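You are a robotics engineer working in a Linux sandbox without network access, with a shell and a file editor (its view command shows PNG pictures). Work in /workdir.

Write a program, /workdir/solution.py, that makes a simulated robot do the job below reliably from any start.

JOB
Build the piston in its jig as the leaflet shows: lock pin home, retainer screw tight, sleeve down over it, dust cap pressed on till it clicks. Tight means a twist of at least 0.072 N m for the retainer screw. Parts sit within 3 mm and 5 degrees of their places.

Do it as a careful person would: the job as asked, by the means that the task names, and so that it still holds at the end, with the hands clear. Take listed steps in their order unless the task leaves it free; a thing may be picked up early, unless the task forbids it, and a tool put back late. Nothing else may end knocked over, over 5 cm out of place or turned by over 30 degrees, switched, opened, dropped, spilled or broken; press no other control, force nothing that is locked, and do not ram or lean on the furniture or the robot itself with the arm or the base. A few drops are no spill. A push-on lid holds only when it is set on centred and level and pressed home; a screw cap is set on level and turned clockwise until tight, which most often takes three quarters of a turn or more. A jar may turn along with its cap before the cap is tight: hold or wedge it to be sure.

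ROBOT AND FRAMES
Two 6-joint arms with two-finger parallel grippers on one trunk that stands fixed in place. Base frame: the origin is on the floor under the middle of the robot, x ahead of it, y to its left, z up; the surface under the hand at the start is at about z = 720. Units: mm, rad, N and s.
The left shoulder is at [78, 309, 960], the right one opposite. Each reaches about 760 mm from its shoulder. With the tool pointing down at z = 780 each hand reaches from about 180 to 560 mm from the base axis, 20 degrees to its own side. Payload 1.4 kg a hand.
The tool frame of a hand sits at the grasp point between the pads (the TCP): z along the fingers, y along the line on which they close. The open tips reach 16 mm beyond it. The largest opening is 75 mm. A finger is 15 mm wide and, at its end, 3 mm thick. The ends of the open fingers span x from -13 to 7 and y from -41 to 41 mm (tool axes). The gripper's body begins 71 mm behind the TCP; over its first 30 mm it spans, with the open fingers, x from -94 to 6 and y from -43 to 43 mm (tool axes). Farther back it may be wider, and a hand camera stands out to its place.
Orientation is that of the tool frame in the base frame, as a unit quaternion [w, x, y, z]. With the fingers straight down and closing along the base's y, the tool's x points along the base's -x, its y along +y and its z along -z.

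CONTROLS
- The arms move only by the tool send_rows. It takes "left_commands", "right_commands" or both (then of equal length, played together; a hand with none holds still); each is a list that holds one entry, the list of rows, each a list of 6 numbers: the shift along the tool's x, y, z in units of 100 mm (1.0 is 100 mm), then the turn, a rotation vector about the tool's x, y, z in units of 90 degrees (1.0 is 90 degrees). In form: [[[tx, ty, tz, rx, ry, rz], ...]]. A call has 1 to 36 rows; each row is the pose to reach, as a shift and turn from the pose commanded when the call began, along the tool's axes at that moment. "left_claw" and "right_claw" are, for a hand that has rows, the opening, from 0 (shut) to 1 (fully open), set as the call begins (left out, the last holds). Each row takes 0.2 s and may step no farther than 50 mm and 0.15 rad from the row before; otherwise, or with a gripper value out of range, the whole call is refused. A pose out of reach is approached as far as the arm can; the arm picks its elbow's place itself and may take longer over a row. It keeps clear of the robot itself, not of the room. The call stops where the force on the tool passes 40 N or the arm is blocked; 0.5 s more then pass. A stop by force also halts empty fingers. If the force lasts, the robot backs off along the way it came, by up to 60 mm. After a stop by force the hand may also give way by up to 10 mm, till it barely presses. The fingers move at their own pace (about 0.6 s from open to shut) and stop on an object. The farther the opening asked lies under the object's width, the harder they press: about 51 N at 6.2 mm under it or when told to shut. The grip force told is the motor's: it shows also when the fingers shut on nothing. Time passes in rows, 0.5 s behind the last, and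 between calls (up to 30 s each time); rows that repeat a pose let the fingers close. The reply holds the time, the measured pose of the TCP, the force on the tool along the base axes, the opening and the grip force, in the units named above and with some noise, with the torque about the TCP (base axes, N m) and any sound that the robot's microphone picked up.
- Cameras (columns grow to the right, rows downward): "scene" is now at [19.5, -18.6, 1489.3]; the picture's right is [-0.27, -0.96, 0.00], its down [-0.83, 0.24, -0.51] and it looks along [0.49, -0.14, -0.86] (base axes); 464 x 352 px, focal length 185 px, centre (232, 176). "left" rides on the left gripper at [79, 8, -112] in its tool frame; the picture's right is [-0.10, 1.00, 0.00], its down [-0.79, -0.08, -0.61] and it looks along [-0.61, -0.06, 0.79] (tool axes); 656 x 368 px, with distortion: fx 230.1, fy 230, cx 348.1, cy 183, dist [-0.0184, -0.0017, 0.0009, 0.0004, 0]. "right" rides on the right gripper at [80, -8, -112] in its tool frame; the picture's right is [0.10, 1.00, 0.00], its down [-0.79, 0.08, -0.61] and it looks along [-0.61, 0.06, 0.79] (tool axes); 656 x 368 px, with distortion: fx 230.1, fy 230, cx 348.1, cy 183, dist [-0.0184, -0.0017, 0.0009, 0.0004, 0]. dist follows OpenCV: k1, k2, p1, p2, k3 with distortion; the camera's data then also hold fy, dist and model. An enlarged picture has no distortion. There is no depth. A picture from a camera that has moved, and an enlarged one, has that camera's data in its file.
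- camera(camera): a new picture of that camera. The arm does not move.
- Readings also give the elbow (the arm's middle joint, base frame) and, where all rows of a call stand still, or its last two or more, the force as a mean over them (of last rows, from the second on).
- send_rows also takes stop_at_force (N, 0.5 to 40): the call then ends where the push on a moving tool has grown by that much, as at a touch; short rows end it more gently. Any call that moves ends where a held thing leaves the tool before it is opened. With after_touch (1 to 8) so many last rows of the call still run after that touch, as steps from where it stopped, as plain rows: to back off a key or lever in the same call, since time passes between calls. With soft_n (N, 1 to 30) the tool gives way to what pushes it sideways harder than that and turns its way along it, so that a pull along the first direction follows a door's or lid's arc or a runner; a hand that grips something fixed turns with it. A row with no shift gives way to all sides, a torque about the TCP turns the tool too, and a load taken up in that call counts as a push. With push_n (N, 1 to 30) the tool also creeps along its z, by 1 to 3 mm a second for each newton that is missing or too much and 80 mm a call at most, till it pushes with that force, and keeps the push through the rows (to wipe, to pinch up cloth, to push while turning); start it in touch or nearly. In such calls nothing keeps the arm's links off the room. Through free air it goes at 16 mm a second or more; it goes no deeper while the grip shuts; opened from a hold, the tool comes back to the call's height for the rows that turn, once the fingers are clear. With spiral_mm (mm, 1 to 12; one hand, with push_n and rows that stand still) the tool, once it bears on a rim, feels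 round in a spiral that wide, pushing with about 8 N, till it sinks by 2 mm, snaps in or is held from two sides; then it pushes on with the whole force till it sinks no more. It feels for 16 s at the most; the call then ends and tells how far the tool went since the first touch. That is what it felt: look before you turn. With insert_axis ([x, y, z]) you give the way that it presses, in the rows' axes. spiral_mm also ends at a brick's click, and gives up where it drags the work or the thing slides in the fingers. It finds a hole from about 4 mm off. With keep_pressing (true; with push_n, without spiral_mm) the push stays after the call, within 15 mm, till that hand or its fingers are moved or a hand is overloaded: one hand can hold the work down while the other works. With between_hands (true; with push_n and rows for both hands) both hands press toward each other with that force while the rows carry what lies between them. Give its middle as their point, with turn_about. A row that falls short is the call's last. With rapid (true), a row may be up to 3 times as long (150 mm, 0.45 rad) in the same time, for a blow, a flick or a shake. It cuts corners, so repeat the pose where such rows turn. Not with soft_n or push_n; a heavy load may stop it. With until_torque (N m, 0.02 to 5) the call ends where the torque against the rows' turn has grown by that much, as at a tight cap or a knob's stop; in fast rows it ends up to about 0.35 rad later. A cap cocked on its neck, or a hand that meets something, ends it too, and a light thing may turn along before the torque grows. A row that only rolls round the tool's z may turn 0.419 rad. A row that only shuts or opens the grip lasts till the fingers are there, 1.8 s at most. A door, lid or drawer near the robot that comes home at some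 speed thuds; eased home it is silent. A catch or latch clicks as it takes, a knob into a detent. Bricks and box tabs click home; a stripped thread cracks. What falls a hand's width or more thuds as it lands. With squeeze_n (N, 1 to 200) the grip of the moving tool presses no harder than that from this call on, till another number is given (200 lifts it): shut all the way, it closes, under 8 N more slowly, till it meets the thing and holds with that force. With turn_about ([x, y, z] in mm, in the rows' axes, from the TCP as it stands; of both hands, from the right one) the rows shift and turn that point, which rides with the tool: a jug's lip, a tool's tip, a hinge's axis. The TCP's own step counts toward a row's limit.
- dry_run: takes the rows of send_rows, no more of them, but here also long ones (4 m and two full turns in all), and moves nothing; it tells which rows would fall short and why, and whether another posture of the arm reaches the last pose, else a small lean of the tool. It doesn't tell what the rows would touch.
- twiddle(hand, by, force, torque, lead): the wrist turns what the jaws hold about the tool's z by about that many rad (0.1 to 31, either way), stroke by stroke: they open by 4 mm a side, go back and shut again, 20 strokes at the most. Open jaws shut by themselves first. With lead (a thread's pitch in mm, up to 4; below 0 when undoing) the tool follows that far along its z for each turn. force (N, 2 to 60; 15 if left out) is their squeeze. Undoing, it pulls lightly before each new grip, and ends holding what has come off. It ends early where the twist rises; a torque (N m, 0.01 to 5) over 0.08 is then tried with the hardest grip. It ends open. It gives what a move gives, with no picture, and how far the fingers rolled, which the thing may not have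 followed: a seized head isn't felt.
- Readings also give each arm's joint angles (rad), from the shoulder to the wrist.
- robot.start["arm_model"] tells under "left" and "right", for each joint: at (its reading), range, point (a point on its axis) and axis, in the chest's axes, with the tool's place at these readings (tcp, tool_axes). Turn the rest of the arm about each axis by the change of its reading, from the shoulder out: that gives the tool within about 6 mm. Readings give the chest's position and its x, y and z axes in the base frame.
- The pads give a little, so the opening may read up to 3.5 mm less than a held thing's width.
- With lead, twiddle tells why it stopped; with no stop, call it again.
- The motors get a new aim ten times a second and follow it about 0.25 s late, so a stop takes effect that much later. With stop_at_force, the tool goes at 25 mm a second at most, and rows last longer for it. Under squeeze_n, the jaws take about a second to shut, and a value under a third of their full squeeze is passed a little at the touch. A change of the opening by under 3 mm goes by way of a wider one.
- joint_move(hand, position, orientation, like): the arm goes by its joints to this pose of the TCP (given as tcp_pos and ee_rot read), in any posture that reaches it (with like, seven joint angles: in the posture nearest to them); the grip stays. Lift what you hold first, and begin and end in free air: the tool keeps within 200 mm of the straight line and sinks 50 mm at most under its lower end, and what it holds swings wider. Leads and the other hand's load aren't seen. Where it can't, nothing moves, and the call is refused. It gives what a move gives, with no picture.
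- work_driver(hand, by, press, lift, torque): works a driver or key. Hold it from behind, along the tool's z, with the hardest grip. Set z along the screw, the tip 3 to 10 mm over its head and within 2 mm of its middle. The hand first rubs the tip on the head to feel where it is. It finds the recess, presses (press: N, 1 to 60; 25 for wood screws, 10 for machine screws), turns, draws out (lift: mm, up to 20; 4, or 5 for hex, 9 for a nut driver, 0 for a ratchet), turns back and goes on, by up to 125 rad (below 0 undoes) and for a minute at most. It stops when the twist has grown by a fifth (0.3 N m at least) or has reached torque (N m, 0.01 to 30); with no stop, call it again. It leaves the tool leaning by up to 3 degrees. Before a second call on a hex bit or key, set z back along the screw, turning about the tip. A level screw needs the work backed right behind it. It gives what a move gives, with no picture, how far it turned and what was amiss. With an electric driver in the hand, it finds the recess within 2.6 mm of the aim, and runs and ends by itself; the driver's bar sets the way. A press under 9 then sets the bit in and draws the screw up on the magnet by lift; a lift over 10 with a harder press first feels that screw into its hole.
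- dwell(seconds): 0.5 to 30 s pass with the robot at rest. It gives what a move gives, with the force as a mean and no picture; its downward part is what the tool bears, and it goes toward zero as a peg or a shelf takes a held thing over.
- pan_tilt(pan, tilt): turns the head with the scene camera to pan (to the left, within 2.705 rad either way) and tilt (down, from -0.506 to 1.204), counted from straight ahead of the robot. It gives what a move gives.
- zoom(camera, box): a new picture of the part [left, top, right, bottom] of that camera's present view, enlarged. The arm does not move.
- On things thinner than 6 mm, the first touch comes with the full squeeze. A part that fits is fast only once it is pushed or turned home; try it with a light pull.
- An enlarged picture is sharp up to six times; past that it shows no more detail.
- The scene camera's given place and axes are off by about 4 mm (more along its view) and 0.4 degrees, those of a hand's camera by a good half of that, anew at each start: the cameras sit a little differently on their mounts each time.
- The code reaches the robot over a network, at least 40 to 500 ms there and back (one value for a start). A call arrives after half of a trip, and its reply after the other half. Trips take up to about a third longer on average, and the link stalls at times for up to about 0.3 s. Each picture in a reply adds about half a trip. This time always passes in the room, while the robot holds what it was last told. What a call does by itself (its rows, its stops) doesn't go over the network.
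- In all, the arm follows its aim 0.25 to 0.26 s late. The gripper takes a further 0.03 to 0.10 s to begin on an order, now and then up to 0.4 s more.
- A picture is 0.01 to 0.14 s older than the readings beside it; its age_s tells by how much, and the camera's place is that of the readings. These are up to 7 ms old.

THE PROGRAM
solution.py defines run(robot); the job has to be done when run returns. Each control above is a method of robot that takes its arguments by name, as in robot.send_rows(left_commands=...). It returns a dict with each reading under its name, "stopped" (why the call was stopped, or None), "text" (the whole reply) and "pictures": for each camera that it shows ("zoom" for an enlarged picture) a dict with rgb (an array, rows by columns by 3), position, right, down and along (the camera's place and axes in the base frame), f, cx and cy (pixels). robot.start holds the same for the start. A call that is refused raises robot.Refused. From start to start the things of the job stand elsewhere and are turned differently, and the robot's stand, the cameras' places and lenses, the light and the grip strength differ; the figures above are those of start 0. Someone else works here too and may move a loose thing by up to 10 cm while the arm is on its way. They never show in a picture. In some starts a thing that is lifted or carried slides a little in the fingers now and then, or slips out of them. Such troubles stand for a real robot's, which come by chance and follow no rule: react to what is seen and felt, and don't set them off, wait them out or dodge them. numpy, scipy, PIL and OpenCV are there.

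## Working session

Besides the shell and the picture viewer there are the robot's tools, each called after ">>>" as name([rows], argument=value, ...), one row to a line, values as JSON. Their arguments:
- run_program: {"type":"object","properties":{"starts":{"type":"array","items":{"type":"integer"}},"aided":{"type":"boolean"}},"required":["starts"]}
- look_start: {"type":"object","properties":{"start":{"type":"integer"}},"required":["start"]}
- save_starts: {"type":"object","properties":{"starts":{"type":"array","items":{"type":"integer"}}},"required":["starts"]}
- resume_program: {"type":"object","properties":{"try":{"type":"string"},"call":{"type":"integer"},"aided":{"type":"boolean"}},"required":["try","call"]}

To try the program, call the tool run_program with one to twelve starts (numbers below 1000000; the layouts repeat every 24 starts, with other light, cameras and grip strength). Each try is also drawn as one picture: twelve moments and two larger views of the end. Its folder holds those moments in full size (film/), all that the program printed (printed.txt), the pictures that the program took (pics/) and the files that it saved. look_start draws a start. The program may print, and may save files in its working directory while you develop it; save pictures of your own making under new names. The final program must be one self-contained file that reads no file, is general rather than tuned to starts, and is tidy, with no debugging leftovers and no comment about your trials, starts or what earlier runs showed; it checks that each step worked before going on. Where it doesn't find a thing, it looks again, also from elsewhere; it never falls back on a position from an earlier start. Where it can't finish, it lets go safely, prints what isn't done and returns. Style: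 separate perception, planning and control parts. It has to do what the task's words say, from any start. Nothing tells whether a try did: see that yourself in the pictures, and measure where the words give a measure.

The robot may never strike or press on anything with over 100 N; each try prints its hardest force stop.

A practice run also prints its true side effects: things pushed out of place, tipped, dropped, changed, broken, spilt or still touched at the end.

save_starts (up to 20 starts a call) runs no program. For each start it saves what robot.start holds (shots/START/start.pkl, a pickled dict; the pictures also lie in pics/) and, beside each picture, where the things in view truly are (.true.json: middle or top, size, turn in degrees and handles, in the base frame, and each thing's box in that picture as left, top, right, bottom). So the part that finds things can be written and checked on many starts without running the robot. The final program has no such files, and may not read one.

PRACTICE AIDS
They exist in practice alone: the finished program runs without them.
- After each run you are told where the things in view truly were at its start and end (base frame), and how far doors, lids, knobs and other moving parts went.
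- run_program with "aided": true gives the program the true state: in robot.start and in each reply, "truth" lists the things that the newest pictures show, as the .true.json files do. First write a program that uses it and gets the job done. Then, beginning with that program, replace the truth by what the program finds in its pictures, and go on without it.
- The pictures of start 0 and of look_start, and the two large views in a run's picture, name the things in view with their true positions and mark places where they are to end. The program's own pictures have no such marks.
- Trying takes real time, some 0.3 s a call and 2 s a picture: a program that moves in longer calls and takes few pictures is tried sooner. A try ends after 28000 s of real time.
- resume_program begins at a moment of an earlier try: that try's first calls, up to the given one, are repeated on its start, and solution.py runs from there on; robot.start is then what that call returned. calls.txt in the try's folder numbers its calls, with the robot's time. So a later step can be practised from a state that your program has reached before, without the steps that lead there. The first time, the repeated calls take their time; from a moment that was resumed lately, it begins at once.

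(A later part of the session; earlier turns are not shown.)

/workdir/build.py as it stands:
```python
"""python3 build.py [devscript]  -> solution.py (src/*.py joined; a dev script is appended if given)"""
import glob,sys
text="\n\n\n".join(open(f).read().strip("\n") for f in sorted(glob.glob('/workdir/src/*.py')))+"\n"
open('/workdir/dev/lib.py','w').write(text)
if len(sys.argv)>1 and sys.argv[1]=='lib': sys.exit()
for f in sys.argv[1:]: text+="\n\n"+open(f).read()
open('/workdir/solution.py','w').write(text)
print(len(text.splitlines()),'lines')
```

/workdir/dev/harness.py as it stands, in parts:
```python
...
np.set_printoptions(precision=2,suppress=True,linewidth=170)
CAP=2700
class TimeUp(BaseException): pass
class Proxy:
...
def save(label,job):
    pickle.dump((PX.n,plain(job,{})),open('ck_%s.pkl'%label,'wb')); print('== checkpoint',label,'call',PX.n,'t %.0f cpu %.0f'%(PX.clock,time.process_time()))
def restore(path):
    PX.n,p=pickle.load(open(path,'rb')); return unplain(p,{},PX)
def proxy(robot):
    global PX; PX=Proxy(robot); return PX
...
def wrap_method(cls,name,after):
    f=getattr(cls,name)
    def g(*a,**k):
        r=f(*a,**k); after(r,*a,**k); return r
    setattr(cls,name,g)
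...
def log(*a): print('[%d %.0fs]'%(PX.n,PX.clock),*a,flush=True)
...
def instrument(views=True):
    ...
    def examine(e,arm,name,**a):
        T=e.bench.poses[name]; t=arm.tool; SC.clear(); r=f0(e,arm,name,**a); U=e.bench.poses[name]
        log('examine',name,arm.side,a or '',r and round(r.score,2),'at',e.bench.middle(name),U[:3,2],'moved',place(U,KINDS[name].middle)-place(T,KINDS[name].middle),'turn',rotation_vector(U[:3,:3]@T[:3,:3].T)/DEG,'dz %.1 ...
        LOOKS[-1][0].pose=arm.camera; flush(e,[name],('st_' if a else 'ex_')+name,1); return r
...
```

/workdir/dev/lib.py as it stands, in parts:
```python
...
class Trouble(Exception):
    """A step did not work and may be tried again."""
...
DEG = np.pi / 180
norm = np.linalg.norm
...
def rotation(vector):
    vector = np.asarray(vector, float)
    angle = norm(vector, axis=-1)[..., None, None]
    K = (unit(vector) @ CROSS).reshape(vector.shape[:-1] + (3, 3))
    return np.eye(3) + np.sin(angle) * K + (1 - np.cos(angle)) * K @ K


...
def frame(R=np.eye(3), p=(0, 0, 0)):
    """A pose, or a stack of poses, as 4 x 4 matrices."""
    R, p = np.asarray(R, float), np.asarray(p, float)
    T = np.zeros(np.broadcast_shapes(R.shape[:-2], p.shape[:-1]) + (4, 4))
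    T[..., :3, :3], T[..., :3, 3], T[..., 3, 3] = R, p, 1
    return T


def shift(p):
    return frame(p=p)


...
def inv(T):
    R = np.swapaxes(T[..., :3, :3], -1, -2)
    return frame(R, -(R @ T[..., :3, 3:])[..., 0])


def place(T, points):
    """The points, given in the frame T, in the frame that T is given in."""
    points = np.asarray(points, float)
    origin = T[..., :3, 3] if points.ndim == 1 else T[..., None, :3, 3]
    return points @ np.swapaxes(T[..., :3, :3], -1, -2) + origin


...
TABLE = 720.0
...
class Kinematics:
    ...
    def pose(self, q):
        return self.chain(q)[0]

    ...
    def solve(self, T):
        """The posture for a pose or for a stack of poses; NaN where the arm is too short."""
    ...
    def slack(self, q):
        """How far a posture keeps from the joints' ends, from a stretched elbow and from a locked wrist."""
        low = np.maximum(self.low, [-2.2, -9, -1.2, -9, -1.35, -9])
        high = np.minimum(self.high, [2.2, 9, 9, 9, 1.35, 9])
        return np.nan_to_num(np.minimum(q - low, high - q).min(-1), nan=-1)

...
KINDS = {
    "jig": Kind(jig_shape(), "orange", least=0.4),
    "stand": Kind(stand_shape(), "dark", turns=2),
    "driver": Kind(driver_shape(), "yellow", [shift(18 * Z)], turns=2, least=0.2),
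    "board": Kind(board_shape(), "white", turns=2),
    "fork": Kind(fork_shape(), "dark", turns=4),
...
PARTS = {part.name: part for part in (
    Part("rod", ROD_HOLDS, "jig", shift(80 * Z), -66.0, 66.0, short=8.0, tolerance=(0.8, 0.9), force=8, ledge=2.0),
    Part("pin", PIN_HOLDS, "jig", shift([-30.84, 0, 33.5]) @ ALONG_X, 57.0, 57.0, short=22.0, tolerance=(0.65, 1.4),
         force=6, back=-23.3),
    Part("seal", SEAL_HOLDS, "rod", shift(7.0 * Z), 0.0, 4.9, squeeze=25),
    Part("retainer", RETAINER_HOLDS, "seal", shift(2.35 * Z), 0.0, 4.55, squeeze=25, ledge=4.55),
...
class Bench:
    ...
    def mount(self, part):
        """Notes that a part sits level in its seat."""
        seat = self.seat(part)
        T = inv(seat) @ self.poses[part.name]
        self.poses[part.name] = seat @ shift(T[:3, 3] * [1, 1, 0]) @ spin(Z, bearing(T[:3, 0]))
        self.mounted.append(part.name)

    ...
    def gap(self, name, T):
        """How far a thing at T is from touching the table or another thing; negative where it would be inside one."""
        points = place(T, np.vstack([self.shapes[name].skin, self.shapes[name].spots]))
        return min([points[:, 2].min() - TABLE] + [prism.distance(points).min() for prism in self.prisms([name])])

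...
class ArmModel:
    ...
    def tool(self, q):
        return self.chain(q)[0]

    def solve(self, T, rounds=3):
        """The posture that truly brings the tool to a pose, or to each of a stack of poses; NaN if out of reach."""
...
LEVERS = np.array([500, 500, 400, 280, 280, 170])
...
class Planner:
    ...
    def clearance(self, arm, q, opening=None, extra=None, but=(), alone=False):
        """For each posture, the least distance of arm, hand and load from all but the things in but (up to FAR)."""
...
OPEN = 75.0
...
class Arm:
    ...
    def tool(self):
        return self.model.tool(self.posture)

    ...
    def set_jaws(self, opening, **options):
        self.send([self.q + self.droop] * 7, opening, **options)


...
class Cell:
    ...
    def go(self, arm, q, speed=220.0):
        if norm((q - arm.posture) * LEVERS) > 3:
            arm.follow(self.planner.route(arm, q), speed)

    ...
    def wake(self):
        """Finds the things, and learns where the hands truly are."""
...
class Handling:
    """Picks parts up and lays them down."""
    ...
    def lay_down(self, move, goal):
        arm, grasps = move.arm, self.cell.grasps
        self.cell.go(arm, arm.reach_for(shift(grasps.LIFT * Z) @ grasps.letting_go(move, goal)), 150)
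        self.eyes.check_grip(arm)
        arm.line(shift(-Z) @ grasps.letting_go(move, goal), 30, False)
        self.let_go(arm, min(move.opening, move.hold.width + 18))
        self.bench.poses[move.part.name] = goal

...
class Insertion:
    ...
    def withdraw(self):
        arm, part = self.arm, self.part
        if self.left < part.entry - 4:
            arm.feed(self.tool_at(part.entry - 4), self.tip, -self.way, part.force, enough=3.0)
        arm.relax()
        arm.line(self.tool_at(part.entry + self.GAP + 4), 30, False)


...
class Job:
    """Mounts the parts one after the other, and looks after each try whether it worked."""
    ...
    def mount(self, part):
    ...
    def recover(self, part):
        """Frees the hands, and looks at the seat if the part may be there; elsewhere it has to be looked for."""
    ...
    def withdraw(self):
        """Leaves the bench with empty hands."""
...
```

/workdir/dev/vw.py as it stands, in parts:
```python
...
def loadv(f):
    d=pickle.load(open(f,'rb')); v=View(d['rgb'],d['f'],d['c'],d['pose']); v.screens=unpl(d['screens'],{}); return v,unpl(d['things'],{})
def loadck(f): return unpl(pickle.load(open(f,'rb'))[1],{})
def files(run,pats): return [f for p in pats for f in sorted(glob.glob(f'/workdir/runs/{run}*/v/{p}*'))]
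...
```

```bash
cd /workdir; cat > dev/e4.py <<'EOF'
START=int(os.getcwd().split('start')[-1]) if 'start' in os.getcwd() else -1
# part: (angle from upright or None, where)
DROPS={1:{'seal':(140,'way'),'screw':(None,'way'),'cap':(150,'way')},
       10:{'rod':(None,'board'),'retainer':(140,'way'),'sleeve':(70,'way')},
       4:{'pin':(None,'board'),'retainer':(10,'board'),'sleeve':(165,'way')},
       2:{'seal':(10,'board'),'screw':(None,'plate'),'cap':(10,'plate')}}
def test_drop(job,move,angle,where):
    cell=job.cell; arm=move.arm; b=job.bench; part=move.part; kind=KINDS[part.name]; rng=np.random.default_rng(START+len(part.name))
    a=place(job.handling.origin,kind.middle); j=b.poses['jig'][:3,3]; best=None
    for k in range(60):
        if where=='way': spot=a+(j-a)*rng.uniform(.15,.55)+rng.normal(0,15+k,3)
        elif where=='board': spot=place(b.poses['board'],[rng.uniform(-90,90),rng.choice([-1,1])*(45+0.2*min(kind.radius,40)),0])
        else: spot=place(b.poses['jig'],[rng.uniform(-55,20),np.sign(a[1]-j[1])*(65+(0.2*kind.radius if kind.radius>15 else -12)),0])
        spot[2]=TABLE+kind.radius+45+k*1.5
        n=1500; R=Rotation.random(n,random_state=k).as_matrix() if angle is not None else rotation(np.outer(rng.uniform(-3,3,n),Z)+rng.normal(0,.2,(n,3)))@(arm.tool@arm.grip)[:3,:3]
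        P=frame(R,spot)@shift(-kind.middle); q=arm.model.solve(P@inv(arm.grip),1)
        err=abs(np.arccos(P[:,2,2])/DEG-angle) if angle is not None else np.zeros(n)
        ok=(arm.kinematics.slack(q)>.15)&(err<12+k/2)
        if ok.any():
            q=q[ok]; good=cell.planner.clearance(arm,q)>18
            if good.any(): q=q[good]; best=q[norm((q-arm.posture)*LEVERS,axis=1).argmin()]; break
    if best is None: log('no drop pose'); return
    cell.go(arm,best,150); T=arm.tool@arm.grip
    log('TEST DROP',part.name,place(T,kind.middle),'axis',T[:3,2])
    job.eyes.last_seen[part.name]=np.r_[place(T,kind.middle)[:2],TABLE]; arm.load=None; arm.set_jaws(OPEN)
    raise Trouble('test drop')
def dev_run(robot,ck=None,only=None,drops={}):
    px=proxy(robot); job=Job(px); drops=dict(drops)
    if ck:
        c=restore(ck); job.cell=c; job.bench=c.bench; job.eyes=c.eyes; job.handling=Handling(c)
    instrument(); t0=time.time()
    f0=Handling.fetch
    def fetch(h,part):
        m=f0(h,part)
        if part.name in drops: test_drop(job,m,*drops.pop(part.name))
        return m
    Handling.fetch=fetch
    wrap_method(Eyes,'examine',lambda r,e,arm,name,**k: k and log('   truth',[(t['name'],t.get('middle'),t.get('turn')) for t in PX.truth.values() if name in t['name']]))
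    try:
        if not ck: job.cell.wake(); save('woken',job.cell)
        failed=False
        for part in PARTS.values():
            if part.name in job.bench.mounted or only and part.name not in only: continue
            if failed:
                if part.name not in drops: continue
                for k in range(4):
                    try:
                        if k: job.recover(part)
                        m=job.handling.fetch(part); log('FETCHED',part.name); job.handling.lay_down(m,job.handling.origin); break
                    except job.troubles as t: print(part.name,t)
                continue
            try: job.mount(part)
            except job.troubles as t:
                print('FAILED',part.name,t); failed=True; job.withdraw(); continue
            save(part.name,job.cell); print('== real %.0f'%(time.time()-t0))
        job.withdraw()
    except TimeUp: print('TIME UP')
    except Exception: traceback.print_exc(file=__import__('sys').stdout)
    print('MOUNTED',job.bench.mounted,'t %.0f'%PX.clock)
def run(robot):
    dev_run(robot,drops=DROPS.get(START,{}))
EOF
sed -i 's/^CAP=2700/CAP=3300/' dev/harness.py
cd dev; cat > t26.py <<'EOF'
"""offline examine on a saved view"""
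from vw import *
import sys,types
run,ck,pat,name=sys.argv[1:5]
for f in files(run,pat.split(',')):
    c=loadck(glob.glob(f'/workdir/runs/{run}*/ck_{ck}.pkl')[0]); v,th=loadv(f); e=c.eyes; b=c.bench
    b.shapes.update({n:k.shape for n,k in KINDS.items()})
    b.poses[name]=th[0][1]; e.look=lambda *a: v; e.take_in=lambda *a: None
    t0=time.time(); fit=e.examine(c.arms[1],name,fallen=True)
    print(f.split('/')[-1],fit and (round(fit.score,2),place(fit.pose,KINDS[name].middle),fit.pose[:3,2],'gap %.1f'%b.gap(name,fit.pose)),'%.1fs'%(time.time()-t0))
EOF
python3 t26.py 027_start10 seal '119_*,123_*' retainer; python3 t26.py 027_start1 retainer '098_c299*,100_c313*' screw;  python3 t26.py 027_start4 woken '*ex_rod*' rod; python3 t26.py 027_start4 rod '*ex_pin*' pin;  python3 t26.py 027_start4 pin '*ex_seal*' seal; python3 t26.py 027_start4 screw '*ex_sleeve*' sleeve; python3 t26.py 027_start4 sleeve '*ex_cap*' cap
```

```text
119_c351_ex_retainer_r.pkl (np.float64(0.72), array([ 382.11, -294.67,  744.84]), array([0., 0., 1.]), 'gap -0.5') 12.7s
123_c373_ex_retainer_r.pkl (np.float64(0.67), array([ 458.24, -165.85,  735.92]), array([ 0., -0., -1.]), 'gap -0.2') 12.2s
098_c299_ex_screw_r.pkl (np.float64(0.7), array([ 712.82, -290.45,  727.5 ]), array([-0.,  0.,  1.]), 'gap 0.3') 14.5s
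100_c313_ex_screw_r.pkl (np.float64(0.55), array([ 725.36, -296.01,  726.14]), array([ 0.91, -0.34,  0.22]), 'gap 2.2') 11.3s
002_c48_ex_rod_l.pkl (np.float64(0.47), array([728.07, 179.21, 741.41]), array([0.79, 0.61, 0.08]), 'gap 0.1') 18.8s
006_c66_ex_rod_r.pkl (np.float64(0.41), array([299.91, -38.29, 741.25]), array([ 0.51, -0.86,  0.08]), 'gap -0.1') 22.5s
009_c84_ex_rod_r.pkl (np.float64(0.39), array([304.16, -53.16, 741.44]), array([ 0.53, -0.85,  0.07]), 'gap 0.0') 22.7s
032_c141_ex_pin_l.pkl (np.float64(0.43), array([408.68, -10.08, 729.31]), array([ 0.15, -0.98, -0.11]), 'gap -0.2') 15.4s
055_c211_ex_seal_r.pkl (np.float64(0.59), array([ 425.89, -287.3 ,  745.68]), array([0.02, 0.  , 1.  ]), 'gap 2.5') 14.9s
138_c501_ex_sleeve_l.pkl (np.float64(0.77), array([486.81, 318.08, 746.3 ]), array([-0.  , -0.01,  1.  ]), 'gap 0.1') 15.5s
161_c553_ex_cap_r.pkl (np.float64(0.63), array([477.56, 117.72, 728.8 ]), array([ 0., -0.,  1.]), 'gap 0.1') 16.5s
```

```bash
cd /workdir; python3 build.py dev/harness.py dev/e4.py
```

```text
2813 lines
```

>>> run_program(starts=[1,10,4,2], aided=true)

```text
start 1: the program ran to its end; ended at 2780 s after 1177 calls; force stops 0; side effects: none; picture: runs/028_start1/film.png
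truly, at the start (base frame, mm): piston rod middle [452.0, -198.0, 736.0], turned 14.0 degrees; lock pin middle [430.0, -258.0, 729.0], turned 67.0 degrees; cup seal middle [465.0, -397.0, 745.0], turned -69.0 degrees; cup retainer middle [493.0, -472.0, 745.0], turned -69.0 degrees; flanged sleeve middle [462.0, 113.0, 746.0], turned -157.0 degrees; dust cap middle [430.0, -25.0, 730.0], turned 72.0 degrees; white seal board middle [474.0, -420.0, 733.0], turned -69.0 degrees; electric cross screwdriver middle [649.0, -450.0, 879.0], turned -90.0 degrees
truly, at the end (base frame, mm): piston rod middle [570.0, -201.0, 773.0], turned 92.0 degrees; lock pin middle [554.0, -201.0, 753.0], turned -90.0 degrees; cup retainer middle [569.0, -201.0, 813.0], turned -18.0 degrees; flanged sleeve middle [462.0, 113.0, 746.0], turned -157.0 degrees; dust cap middle [429.0, -26.0, 730.0], turned 73.0 degrees; white seal board middle [474.0, -420.0, 733.0], turned -69.0 degrees; electric cross screwdriver middle [649.0, -450.0, 879.0], turned -90.0 degrees; electric cross screwdriver shaft middle [650.0, -450.0, 775.0], turned to -0.0 degrees (shut 0.0, open 360.0)
truly, parts that move: electric cross screwdriver shaft turns from 0 (shut) to 360 (open) degrees: -0 at the start, -0 to -0 on the way, -0 at the end; way bar (green end pushed in: it drives in; red: o slides from -5 (shut) to 5 (open) mm: 5 at the start, 5 to 5 on the way, 5 at the end
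673s] line_up True lead 1 miss [-0.57 -0.35 -0.15  0.11  0.09 -0.  ]
[1134 2676s] advance (0.8,) off [0.63 0.6  0.84] rot [-0.29 -0.26 -0.02]
[1135 2678s] jaws r 0 -> 0.0
[1136 2680s] jaws r 21.0 -> 21.4
[1136 2680s] stroke 4 met None seat [-1.62  0.2 ]
[1138 2682s]   reg right 0.68 [-0.09 -0.61 -0.02 -0.15  0.04 -0.01]
[1141 2688s] line_up True lead 1 miss [ 0.13 -0.63 -0.07  0.37 -0.27 -0.27]
[1142 2691s] advance (0.8,) off [-0.09  1.06  0.82] rot [-0.97  0.71  0.83]
[1143 2693s] jaws r 0 -> 7.4
   [reply 1144] stopped in row 16 (right hand): the held thing left the tool; the commanded pose is now the measured one heard None False
[1147 2701s] jaws r 21.0 -> 20.8
[1147 2701s] stroke 4 met None seat [-1.26  0.55]
[1149 2704s]   reg right 0.70 [ 0.66  0.17  0.69  0.05 -0.13 -0.03]
[1152 2711s] line_up True lead 1 miss [ 0.49 -0.05  0.32  0.09 -0.1   0.09]
[1153 2714s] advance (0.8,) off [0.04 0.79 0.41] rot [-0.12  0.06 -0.12]
[1154 2716s] jaws r 0 -> 7.6
   [reply 1155] stopped in row 18 (right hand): the held thing left the tool; the commanded pose is now the measured one heard None False
[1158 2725s] jaws r 21.0 -> 21.0
[1158 2725s] stroke 4 met None seat [-2.05 -0.23]
[1159 2728s] line r off [ 0.42  0.12 -0.  ] rot [ 0.06 -0.27  0.02]
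screw: the screw does not come tight
FAILED screw the screw is not home after 6 tries
[1160 2734s] choose cap right hold 0 seat cost 3.8 spare 17 skew 0 tilt 25 slope 0 | tilt 25 slope 0
[1161 2737s] jaws r 75.0 -> 74.6
[1163 2744s] examine cap right  0.66 at [433.24 -22.81 728.74] [ 0.01 -0.01  1.  ] moved [-0.47  2.27  0.  ] turn [0.47 0.45 0.07] dz 1.1 scores [0.66]
[1164 2746s] line r off [ 0.13  0.36 -0.64] rot [ 0.24  0.01 -0.56]
[1165 2748s] line r off [-0.66 -0.69 -0.45] rot [-0.11  0.27  0.27]
[1166 2748s] refine cap score 0.70 seen 0.99 moved [ 1.2  -1.16  0.  ] turn [ 0.   -0.13 -0.  ] dz -0.1
[1167 2751s] line r off [ 1.11 -0.97 -0.14] rot [-0.24 -0.17 -0.04]
[1168 2753s] jaws r 0 -> 20.3
[1169 2756s] line r off [ 0.6  -0.09 -5.07] rot [-0.11  0.11 -0.  ]
[1170 2756s]   load cap 1 edges [0.69] change [ 0.29 -0.1  -0.06] [-0.21  0.5   0.91] w 20.3
[1170 2756s] no drop pose
[1170 2756s] FETCHED cap
[1172 2762s]   load cap 1 edges [0.69] change [-0.02 -0.04  0.  ] [-0.02 -0.   -0.  ] w 20.3
[1173 2767s] line r off [-0.81  0.37  0.75] rot [ 0.29 -0.1  -0.05]
[1175 2770s] jaws r 39.8 -> 39.5
[1176 2774s] line r off [ 0.34 -0.41 -4.9 ] rot [-0.12 -0.04  0.01]
MOUNTED ['jig', 'rod', 'pin', 'seal', 'retainer'] t 2779

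start 10: the program ran to its end; ended at 1717 s after 729 calls; force stops 0; side effects: none; picture: runs/028_start10/film.png
truly, at the start (base frame, mm): piston rod middle [246.0, 124.0, 741.0], turned -7.0 degrees; lock pin middle [568.0, -62.0, 729.0], turned -8.0 degrees; cup seal middle [399.0, -215.0, 745.0], turned -108.0 degrees; cup retainer middle [373.0, -291.0, 745.0], turned -108.0 degrees; flanged sleeve middle [363.0, 294.0, 746.0], turned -127.0 degrees; dust cap middle [646.0, 360.0, 730.0], turned 134.0 degrees; piston fork middle [530.0, 200.0, 758.0], turned -90.0 degrees; electric cross screwdriver middle [549.0, -250.0, 879.0], turned -90.0 degrees; white seal board middle [391.0, -239.0, 733.0], turned -108.0 degrees; way bar (green end pushed in: it drives in; red: o middle [544.0, -250.0, 828.0], slid to 5.0 (shut -5.0, open 5.0); electric cross screwdriver shaft middle [550.0, -250.0, 775.0], turned to -0.0 degrees (shut 0.0, open 360.0)
truly, at the end (base frame, mm): piston rod middle [470.0, 0.0, 773.0], turned 88.0 degrees; lock pin middle [455.0, 1.0, 753.0], turned -90.0 degrees; cup seal middle [470.0, 1.0, 810.0], turned -80.0 degrees; cup retainer middle [470.0, 0.0, 813.0], turned -57.0 degrees; flanged sleeve middle [438.0, 192.0, 751.0], turned -38.0 degrees; dust cap middle [646.0, 360.0, 730.0], turned 134.0 degrees; white seal board middle [391.0, -239.0, 733.0], turned -108.0 degrees; electric cross screwdriver middle [549.0, -250.0, 879.0], turned -90.0 degrees; way bar (green end pushed in: it drives in; red: o middle [544.0, -250.0, 828.0], slid to 5.0 (shut -5.0, open 5.0); electric cross screwdriver shaft middle [550.0, -250.0, 775.0], turned to -0.0 degrees (shut 0.0, open 360.0); piston fork middle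 [530.0, 200.0, 758.0], turned -90.0 degrees
truly, parts that move: way bar (green end pushed in: it drives in; red: o slides from -5 (shut) to 5 (open) mm: 5 at the start, 5 to 5 on the way, 5 at the end; electric cross screwdriver shaft turns from 0 (shut) to 360 (open) degrees: -0 at the start, -0 to -0 on the way, -0 at the end
.5  -0.1 ] rot [0.28 0.04 0.2 ]
[675 1514s] jaws l 0 -> 57.7
[676 1517s] line l off [-3.5   0.63 -1.38] rot [0.06 0.63 0.08]
[677 1517s]   load sleeve 1 edges [0.64] change [-0.27 -0.22  0.  ] [ 0.48 -0.28  0.42] w 57.7
[678 1523s] TEST DROP sleeve [417.67 198.61 797.29] axis [-0.23  0.84  0.49]
[679 1525s] jaws l 75.0 -> 74.8
sleeve: test drop
[686 1529s] pick_out sleeve [ 169. -395.  749.] [0.97 0.   0.22]
[687 1542s] jaws r 75.0 -> 74.9
[689 1545s] examine sleeve right {'fallen': True} 0.54 at [ 149.4  -421.38  748.76] [1.   0.   0.03] moved [-19.22 -26.47   0.09] turn [-0.02 11.08  0.17] dz 1.2 scores [0.15 0.11 0.54 0.19 0.15 0.55 0.2  0.16]
[689 1545s]    truth [('flanged sleeve', None, None)]
sleeve: no hand can get at the sleeve
[696 1566s] pick_out sleeve [ 169. -420.  749.] [0.97 0.   0.22]
[698 1582s] examine sleeve right {'fallen': True} 0.56 at [ 161.35 -443.24  748.76] [0.99 0.   0.13] moved [ -7.27 -23.14   0.09] turn [-0.03  5.21  0.25] dz 0.5 scores [0.56 0.1  0.56 0.16 0.1  0.57 0.15 0.15]
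[698 1582s]    truth [('flanged sleeve', None, None)]
[698 1582s] choose sleeve right hold 0 seat cost 4.0 spare 15 skew 0 tilt -42 slope 0 | tilt 40 slope 0
   [reply 699] None heard None True
sleeve: the right arm was stopped: out of reach
[708 1609s] pick_out sleeve [ 169. -425.  749.] [ 0.97 -0.    0.22]
[710 1620s] examine sleeve right {'fallen': True} 0.58 at [ 174.54 -418.34  748.76] [ 0.   -1.    0.06] moved [5.91 6.17 0.08] turn [  7.46   7.51 -89.52] dz -0.7 scores [0.6  0.11 0.58 0.19 0.13 0.6  0.16 0.24]
[710 1620s]    truth [('flanged sleeve', None, None)]
sleeve: no hand can get at the sleeve
[717 1642s] pick_out sleeve [ 169. -435.  749.] [ 0.97 -0.    0.22]
[719 1656s] examine sleeve right {'fallen': True} 0.38 at [ 137.07 -425.21  760.72] [ 0.   -0.99  0.15] moved [-31.55  10.16  12.06] turn [-13.65  20.74 -92.68] dz -0.0 scores [0.17 0.15 0.17 0.18 0.13 0.26 0.15 0.48]
[719 1656s]    truth [('flanged sleeve', None, None)]
sleeve: no hand can get at the sleeve
[726 1682s] pick_out sleeve [ 169. -423.  749.] [0.97 0.   0.22]
[728 1693s] examine sleeve right {'fallen': True} 0.61 at [ 148.53 -421.1   748.76] [1.   0.   0.02] moved [-20.1    2.34   0.09] turn [-0.02 11.77  0.18] dz 1.3 scores [0.21 0.12 0.61 0.17 0.11 0.62 0.17 0.17]
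[728 1693s]    truth [('flanged sleeve', None, None)]
sleeve: no hand can get at the sleeve
FAILED sleeve the sleeve is not home after 6 tries
MOUNTED ['jig', 'rod', 'pin', 'seal', 'retainer', 'screw'] t 1717

start 4: the program ran to its end; ended at 1749 s after 737 calls; force stops 0; side effects: none; picture: runs/028_start4/film.png
truly, at the start (base frame, mm): piston rod middle [714.0, 178.0, 741.0], turned -143.0 degrees; lock pin middle [397.0, -10.0, 729.0], turned -172.0 degrees; cup seal middle [416.0, -287.0, 745.0], turned -97.0 degrees; cup retainer middle [407.0, -366.0, 745.0], turned -97.0 degrees; flanged sleeve middle [473.0, 316.0, 746.0], turned -46.0 degrees; retainer screw middle [522.0, -408.0, 728.0], turned 131.0 degrees; dust cap middle [468.0, 115.0, 730.0], turned 26.0 degrees; white seal board middle [413.0, -312.0, 733.0], turned -97.0 degrees; electric cross screwdriver middle [599.0, -350.0, 879.0], turned -90.0 degrees; way bar (green end pushed in: it drives in; red: o middle [594.0, -350.0, 828.0], slid to 5.0 (shut -5.0, open 5.0); electric cross screwdriver shaft middle [600.0, -350.0, 775.0], turned to -0.0 degrees (shut 0.0, open 360.0)
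truly, at the end (base frame, mm): lock pin middle [504.0, -100.0, 753.0], turned -91.0 degrees; cup seal middle [520.0, -100.0, 810.0], turned -73.0 degrees; flanged sleeve middle [520.0, -100.0, 804.0], turned -63.0 degrees; retainer screw middle [520.0, -100.0, 813.0], turned 87.0 degrees; dust cap middle [520.0, -100.0, 835.0], turned 32.0 degrees; white seal board middle [413.0, -312.0, 733.0], turned -97.0 degrees; electric cross screwdriver middle [601.0, -349.0, 879.0], turned -90.0 degrees; way bar (green end pushed in: it drives in; red: o middle [596.0, -349.0, 829.0], slid to 5.0 (shut -5.0, open 5.0); electric cross screwdriver shaft middle [600.0, -350.0, 775.0], turned to -0.1 degrees (shut 0.0, open 360.0)
truly, parts that move: way bar (green end pushed in: it drives in; red: o slides from -5 (shut) to 5 (open) mm: 5 at the start, 4.7 to 5 on the way, 5 at the end; electric cross screwdriver shaft turns from 0 (shut) to 360 (open) degrees: -0 at the start, -0.1 to -0 on the way, -0.1 at the end
one left 0.3
[703 1660s]   reg right 0.67 [-0.24  0.83  0.5   0.11  0.    0.05]
[705 1660s]   reg left 0.70 [ 0.09 -0.1   0.02 -0.01 -0.03 -0.01]
[706 1660s]   seated sleeve edges [0.65 0.57] at [-0.47  0.25 58.2 ] axis [-0.03 -0.03 57.3 ]
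[706 1660s]   load cap 2 edges [0.46 0.45] change [ 0.37 -0.07  0.01] [0.08 0.04 0.13] w 20.2
[706 1660s] measure cap tip [-0.09  0.28  1.86] axis [0.44 1.41] spin 20.7
[708 1666s] jaws r 31.8 -> 31.4
[709 1669s] line r off [-0.55 -0.21 -3.8 ] rot [-0.13  0.29  0.08]
[710 1669s]   reg right 0.63 [ 0.14 -0.04  0.2   0.03 -0.01 -0.03]
[712 1669s]   reg left 0.71 [ 0.14  0.03 -0.09 -0.   -0.02  0.01]
[713 1669s] inspect cap score 0.43 edges 0.49 worst 0.45 col 0.83 [-0.18  0.4   1.52 -0.92  0.29 20.7 ] misfit [1.52 0.44 0.96]
[713 1669s] push right cost 1.7 z [ 0.31  0.11 -0.94] y [-0.36  0.93 -0.01] lever [0.34]
[715 1681s] jaws r 0 -> 0.0
[717 1683s]   reg right 0.73 [ 0.33 -0.79 -1.11 -0.22 -0.06  0.06]
[718 1686s] line_up True lead 1 miss [ 0.16 -0.16 -0.26 -0.12 -0.2  -0.05]
[719 1688s]   lean F 0.0 off [-0.31 -0.72 -1.64] rot [ 0.09  0.05 -0.04] read [-2.9 -1.9  2.1]
[720 1690s]   lean F 0.0 off [ 0.18 -0.29  5.62] rot [ 0.04 -0.06 -0.08] read [-0.2  0.   5.4]
[721 1692s]   lean F 1.2 off [ 0.2  -0.59  3.01] rot [ 0.07 -0.03 -0.1 ] read [ 0.8 -0.1  7.6]
[722 1696s]   lean F 2.0 off [-0.27 -0.19  2.91] rot [ 0.11  0.04 -0.22] read [2.7 0.4 9.2]
[723 1699s]   lean F 2.0 off [-0.32 -0.17  3.01] rot [0.1  0.04 0.2 ] read [ 1.5 -0.3  8.1]
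[724 1703s]   lean F 3.0 off [-0.55 -0.1   2.69] rot [ 0.2   0.09 -1.27] read [-0.4 -0.9  7.3]
[725 1706s]   lean F 4.5 off [-0.47 -0.23  2.33] rot [0.05 0.09 0.86] read [-1.2 -1.5  8.5]
[726 1710s]   lean F 4.5 off [-0.1  -1.01  3.86] rot [-0.18 -0.06 -1.44] read [ 1.6  0.5 10.6]
[727 1714s]   lean F 6.7 off [-1.16 -0.56  3.24] rot [-0.18  0.16  0.98] read [-1.  -0.1 11.7]
   [reply 728] None heard snap False
[728 1717s]   lean F 9.9 off [-1.29 -1.    1.76] rot [-0.21  0.2  -1.21] read [ 0.4 -0.6 13.5]
[728 1717s] feed None left 6.6
[730 1721s] line r off [-0.89  0.41 -4.8 ] rot [0.27 0.29 0.39]
[732 1736s]   reg right 0.60 [ 0.53 -0.79  1.05  0.01 -0.07 -0.14]
[734 1736s]   reg left 0.77 [-1.17 -0.12 -0.82  0.06  0.05 -0.14]
[735 1736s] inspect cap score 0.35 edges 0.40 worst 0.36 col 0.80 [-0.35  0.04  0.6  -0.15  1.64 20.69] misfit [0.6  0.35 1.64]
== checkpoint cap call 735 t 1736 cpu 247
== real 1995
MOUNTED ['jig', 'rod', 'pin', 'seal', 'retainer', 'screw', 'sleeve', 'cap'] t 1749

start 2: the program ran to its end; ended at 3306 s after 1123 calls; force stops 2, the hardest at 40 N; side effects: none; picture: runs/028_start2/film.png
truly, at the start (base frame, mm): piston rod middle [633.0, -2.0, 741.0], turned 125.0 degrees; lock pin middle [550.0, 127.0, 729.0], turned 91.0 degrees; cup seal middle [412.0, -380.0, 745.0], turned -120.0 degrees; cup retainer middle [372.0, -449.0, 745.0], turned -120.0 degrees; flanged sleeve middle [540.0, 279.0, 746.0], turned -120.0 degrees; retainer screw middle [427.0, -265.0, 728.0], turned -9.0 degrees; dust cap middle [248.0, -12.0, 730.0], turned -77.0 degrees; electric cross screwdriver middle [549.0, -400.0, 879.0], turned -90.0 degrees; white seal board middle [400.0, -401.0, 733.0], turned -120.0 degrees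; electric cross screwdriver shaft middle [550.0, -400.0, 775.0], turned to -0.0 degrees (shut 0.0, open 360.0); piston fork middle [530.0, 50.0, 758.0], turned -90.0 degrees
truly, at the end (base frame, mm): piston rod middle [471.0, -150.0, 773.0], turned 90.0 degrees; lock pin middle [455.0, -150.0, 753.0], turned -89.0 degrees; cup seal middle [308.0, 157.0, 723.0], turned -145.0 degrees; cup retainer middle [372.0, -449.0, 745.0], turned -120.0 degrees; flanged sleeve middle [540.0, 279.0, 746.0], turned -120.0 degrees; retainer screw middle [417.0, -208.0, 733.0], turned 13.0 degrees; dust cap middle [355.0, 95.0, 730.0], turned -47.0 degrees; white seal board middle [400.0, -401.0, 733.0], turned -120.0 degrees; electric cross screwdriver middle [549.0, -400.0, 879.0], turned -90.0 degrees; way bar (green end pushed in: it drives in; red: o middle [544.0, -400.0, 828.0], slid to 5.0 (shut -5.0, open 5.0); electric cross screwdriver shaft middle [550.0, -400.0, 775.0], turned to -0.0 degrees (shut 0.0, open 360.0)
truly, parts that move: electric cross screwdriver shaft turns from 0 (shut) to 360 (open) degrees: -0 at the start, -0 to -0 on the way, -0 at the end; way bar (green end pushed in: it drives in; red: o slides from -5 (shut) to 5 (open) mm: 5 at the start, 5 to 5 on the way, 5 at the end
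24  0.77 -0.48]
[1075 3128s] line r off [3.92 0.56 1.53] rot [ 0.25 -0.58  0.08]
[1076 3130s] line r off [2.79 1.21 1.75] rot [ 0.44 -0.44 -0.2 ]
[1077 3132s] advance (-0.3,) off [ 3.92 -0.42  2.96] rot [ 0.41 -0.45 -0.38]
[1078 3134s] jaws r 0 -> 0.1
[1080 3138s] jaws r 39.8 -> 39.8
[1081 3141s] line r off [ 1.72 -0.31 -1.04] rot [ 0.15 -0.06  0.22]
cap the fingers did not shut on the cap as they should
[1088 3146s] pick_out board [ 405. -404.  726.] [-0.01  0.01  1.  ]
[1088 3146s] pick_out cap None
[1088 3146s] pick_out cap None
[1089 3155s] jaws r 75.0 -> 75.1
[1091 3161s] pick_out cap None
[1094 3175s] pick_out cap None
[1094 3175s] pick_out cap None
[1096 3185s] pick_out cap [470. -39. 731.] [ 0.  0. -1.]
[1098 3189s] examine cap left {'fallen': True} 0.54 at [460.74 -26.12 759.92] [-0.12  0.07 -0.99] moved [-9.24 12.49 29.39] turn [ 4.02  6.96 -0.02] dz 1.0 scores [0.2  0.35 0.27 0.3  0.32 0.17]
[1098 3189s]    truth [('dust cap', None, None)]
[1098 3189s] choose cap left hold 1 TOPPLE cost 5.9 spare 15 skew 0 tilt 41 slope 0 | tilt -55 slope 0
[1100 3220s] examine cap left  0.32 at [461.09 -25.55 759.92] [-0.1   0.07 -0.99] moved [0.35 0.57 0.  ] turn [-0.28 -0.82 -3.71] dz 3.2 scores [0.32 0.13 0.12 0.17 0.22 0.19]
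[1101 3223s] line l off [-0.8   1.2  -0.88] rot [ 0.36  0.27 -0.26]
[1102 3225s] line l off [-0.64 -1.49 -0.56] rot [-0.54  0.16  0.36]
[1103 3225s] refine cap score 0.55 seen 1.00 moved [0. 0. 0.] turn [0. 0. 0.] dz -0.3
[1104 3228s] line l off [-0.31 -0.92 -0.33] rot [-0.02 -0.03 -0.17]
[1105 3230s] jaws l 0 -> 56.1
[1106 3233s] line l off [ 2.15 -2.    2.14] rot [-0.33 -0.54  0.02]
[1107 3233s]   load cap 1 edges [0.37] change [ 4.82  3.64 -0.25] [2.23 0.25 6.3 ] w 56.1
[1109 3242s]   load cap 1 edges [0.46] change [ 0.26 -0.21 -0.43] [0.05 0.09 0.35] w 56.1
[1110 3247s] line l off [ 2.37 -3.59 11.99] rot [ 0.7  -2.33 -0.14]
[1112 3251s] jaws l 75.0 -> 74.9
[1113 3255s] line l off [-0.38 -0.29  1.31] rot [ 0.35  0.16 -0.28]
[1120 3262s] pick_out board [ 405. -404.  726.] [-0.01  0.01  1.  ]
[1120 3262s] pick_out cap [362.  93. 729.] [-0. -0.  1.]
[1122 3274s] examine cap left {'fallen': True} 0.57 at [360.62  92.38 758.77] [0.01 0.   1.  ] moved [-1.65 -0.22 29.94] turn [  -1.08   -0.03 -179.85] dz -0.2 scores [0.17 0.21 0.18 0.2  0.09 0.18]
[1122 3274s]    truth [('dust cap', None, None)]
[1122 3274s] choose cap right hold 0 seat cost 1.8 spare 17 skew 0 tilt 19 slope 0 | tilt 19 slope 0
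TIME UP
MOUNTED ['jig', 'rod', 'pin'] t 3306
```

```bash
cd /workdir; ls; ls runs | tail -12; wc -l src/*.py; cat dev/p.sh; cat dev/e4.py
```

```text
build.py
dev
pics
runs
shots
solution.py
src
start0
026_start0
026_start3
026_start6
026_start9
027_start1
027_start10
027_start4
027_start9
028_start1
028_start10
028_start2
028_start4
    22 src/00_head.py
   109 src/10_geometry.py
   119 src/20_shapes.py
   179 src/21_things.py
    77 src/22_kinematics.py
   235 src/23_parts.py
   101 src/24_arm_model.py
   242 src/30_vision.py
   110 src/31_find.py
   261 src/32_eyes.py
   153 src/40_planner.py
   226 src/41_grasps.py
   271 src/50_arm.py
   111 src/60_cell.py
   101 src/61_handling.py
   176 src/62_fitting.py
    97 src/70_job.py
  2590 total
#!/bin/bash
# p.sh run [from [to]] : filtered log
grep -v -E "  reg |  load |  seated|mean force|joints allow a turn about the tool's z of:|stops so far:" /workdir/runs/$1*/printed.txt | sed -E "s/ \[['\"].*$//" | awk -v a=${2:-0} -v b=${3:-99999} '{ if (match($0,/^\[[0-9]+ /)) n=substr($0,2,RLENGTH-2)+0; if (n>=a && n<=b) print }' | cut -c1-${W:-170}
START=int(os.getcwd().split('start')[-1]) if 'start' in os.getcwd() else -1
# part: (angle from upright or None, where)
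DROPS={1:{'seal':(140,'way'),'screw':(None,'way'),'cap':(150,'way')},
       10:{'rod':(None,'board'),'retainer':(140,'way'),'sleeve':(70,'way')},
       4:{'pin':(None,'board'),'retainer':(10,'board'),'sleeve':(165,'way')},
       2:{'seal':(10,'board'),'screw':(None,'plate'),'cap':(10,'plate')}}
def test_drop(job,move,angle,where):
    cell=job.cell; arm=move.arm; b=job.bench; part=move.part; kind=KINDS[part.name]; rng=np.random.default_rng(START+len(part.name))
    a=place(job.handling.origin,kind.middle); j=b.poses['jig'][:3,3]; best=None
    for k in range(60):
        if where=='way': spot=a+(j-a)*rng.uniform(.15,.55)+rng.normal(0,15+k,3)
        elif where=='board': spot=place(b.poses['board'],[rng.uniform(-90,90),rng.choice([-1,1])*(45+0.2*min(kind.radius,40)),0])
        else: spot=place(b.poses['jig'],[rng.uniform(-55,20),np.sign(a[1]-j[1])*(65+(0.2*kind.radius if kind.radius>15 else -12)),0])
        spot[2]=TABLE+kind.radius+45+k*1.5
        n=1500; R=Rotation.random(n,random_state=k).as_matrix() if angle is not None else rotation(np.outer(rng.uniform(-3,3,n),Z)+rng.normal(0,.2,(n,3)))@(arm.tool@arm.grip)[:3,:3]
        P=frame(R,spot)@shift(-kind.middle); q=arm.model.solve(P@inv(arm.grip),1)
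        err=abs(np.arccos(P[:,2,2])/DEG-angle) if angle is not None else np.zeros(n)
        ok=(arm.kinematics.slack(q)>.15)&(err<12+k/2)
        if ok.any():
            q=q[ok]; good=cell.planner.clearance(arm,q)>18
            if good.any(): q=q[good]; best=q[norm((q-arm.posture)*LEVERS,axis=1).argmin()]; break
    if best is None: log('no drop pose'); return
    cell.go(arm,best,150); T=arm.tool@arm.grip
    log('TEST DROP',part.name,place(T,kind.middle),'axis',T[:3,2])
    job.eyes.last_seen[part.name]=np.r_[place(T,kind.middle)[:2],TABLE]; arm.load=None; arm.set_jaws(OPEN)
    raise Trouble('test drop')
def dev_run(robot,ck=None,only=None,drops={}):
    px=proxy(robot); job=Job(px); drops=dict(drops)
    if ck:
        c=restore(ck); job.cell=c; job.bench=c.bench; job.eyes=c.eyes; job.handling=Handling(c)
    instrument(); t0=time.time()
    f0=Handling.fetch
    def fetch(h,part):
        m=f0(h,part)
        if part.name in drops: test_drop(job,m,*drops.pop(part.name))
        return m
    Handling.fetch=fetch
    wrap_method(Eyes,'examine',lambda r,e,arm,name,**k: k and log('   truth',[(t['name'],t.get('middle'),t.get('turn')) for t in PX.truth.values() if name in t['name']]))
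    try:
        if not ck: job.cell.wake(); save('woken',job.cell)
        failed=False
        for part in PARTS.values():
            if part.name in job.bench.mounted or only and part.name not in only: continue
            if failed:
                if part.name not in drops: continue
                for k in range(4):
                    try:
                        if k: job.recover(part)
                        m=job.handling.fetch(part); log('FETCHED',part.name); job.handling.lay_down(m,job.handling.origin); break
                    except job.troubles as t: print(part.name,t)
                continue
            try: job.mount(part)
            except job.troubles as t:
                print('FAILED',part.name,t); failed=True; job.withdraw(); continue
            save(part.name,job.cell); print('== real %.0f'%(time.time()-t0))
        job.withdraw()
    except TimeUp: print('TIME UP')
    except Exception: traceback.print_exc(file=__import__('sys').stdout)
    print('MOUNTED',job.bench.mounted,'t %.0f'%PX.clock)
def run(robot):
    dev_run(robot,drops=DROPS.get(START,{}))
```

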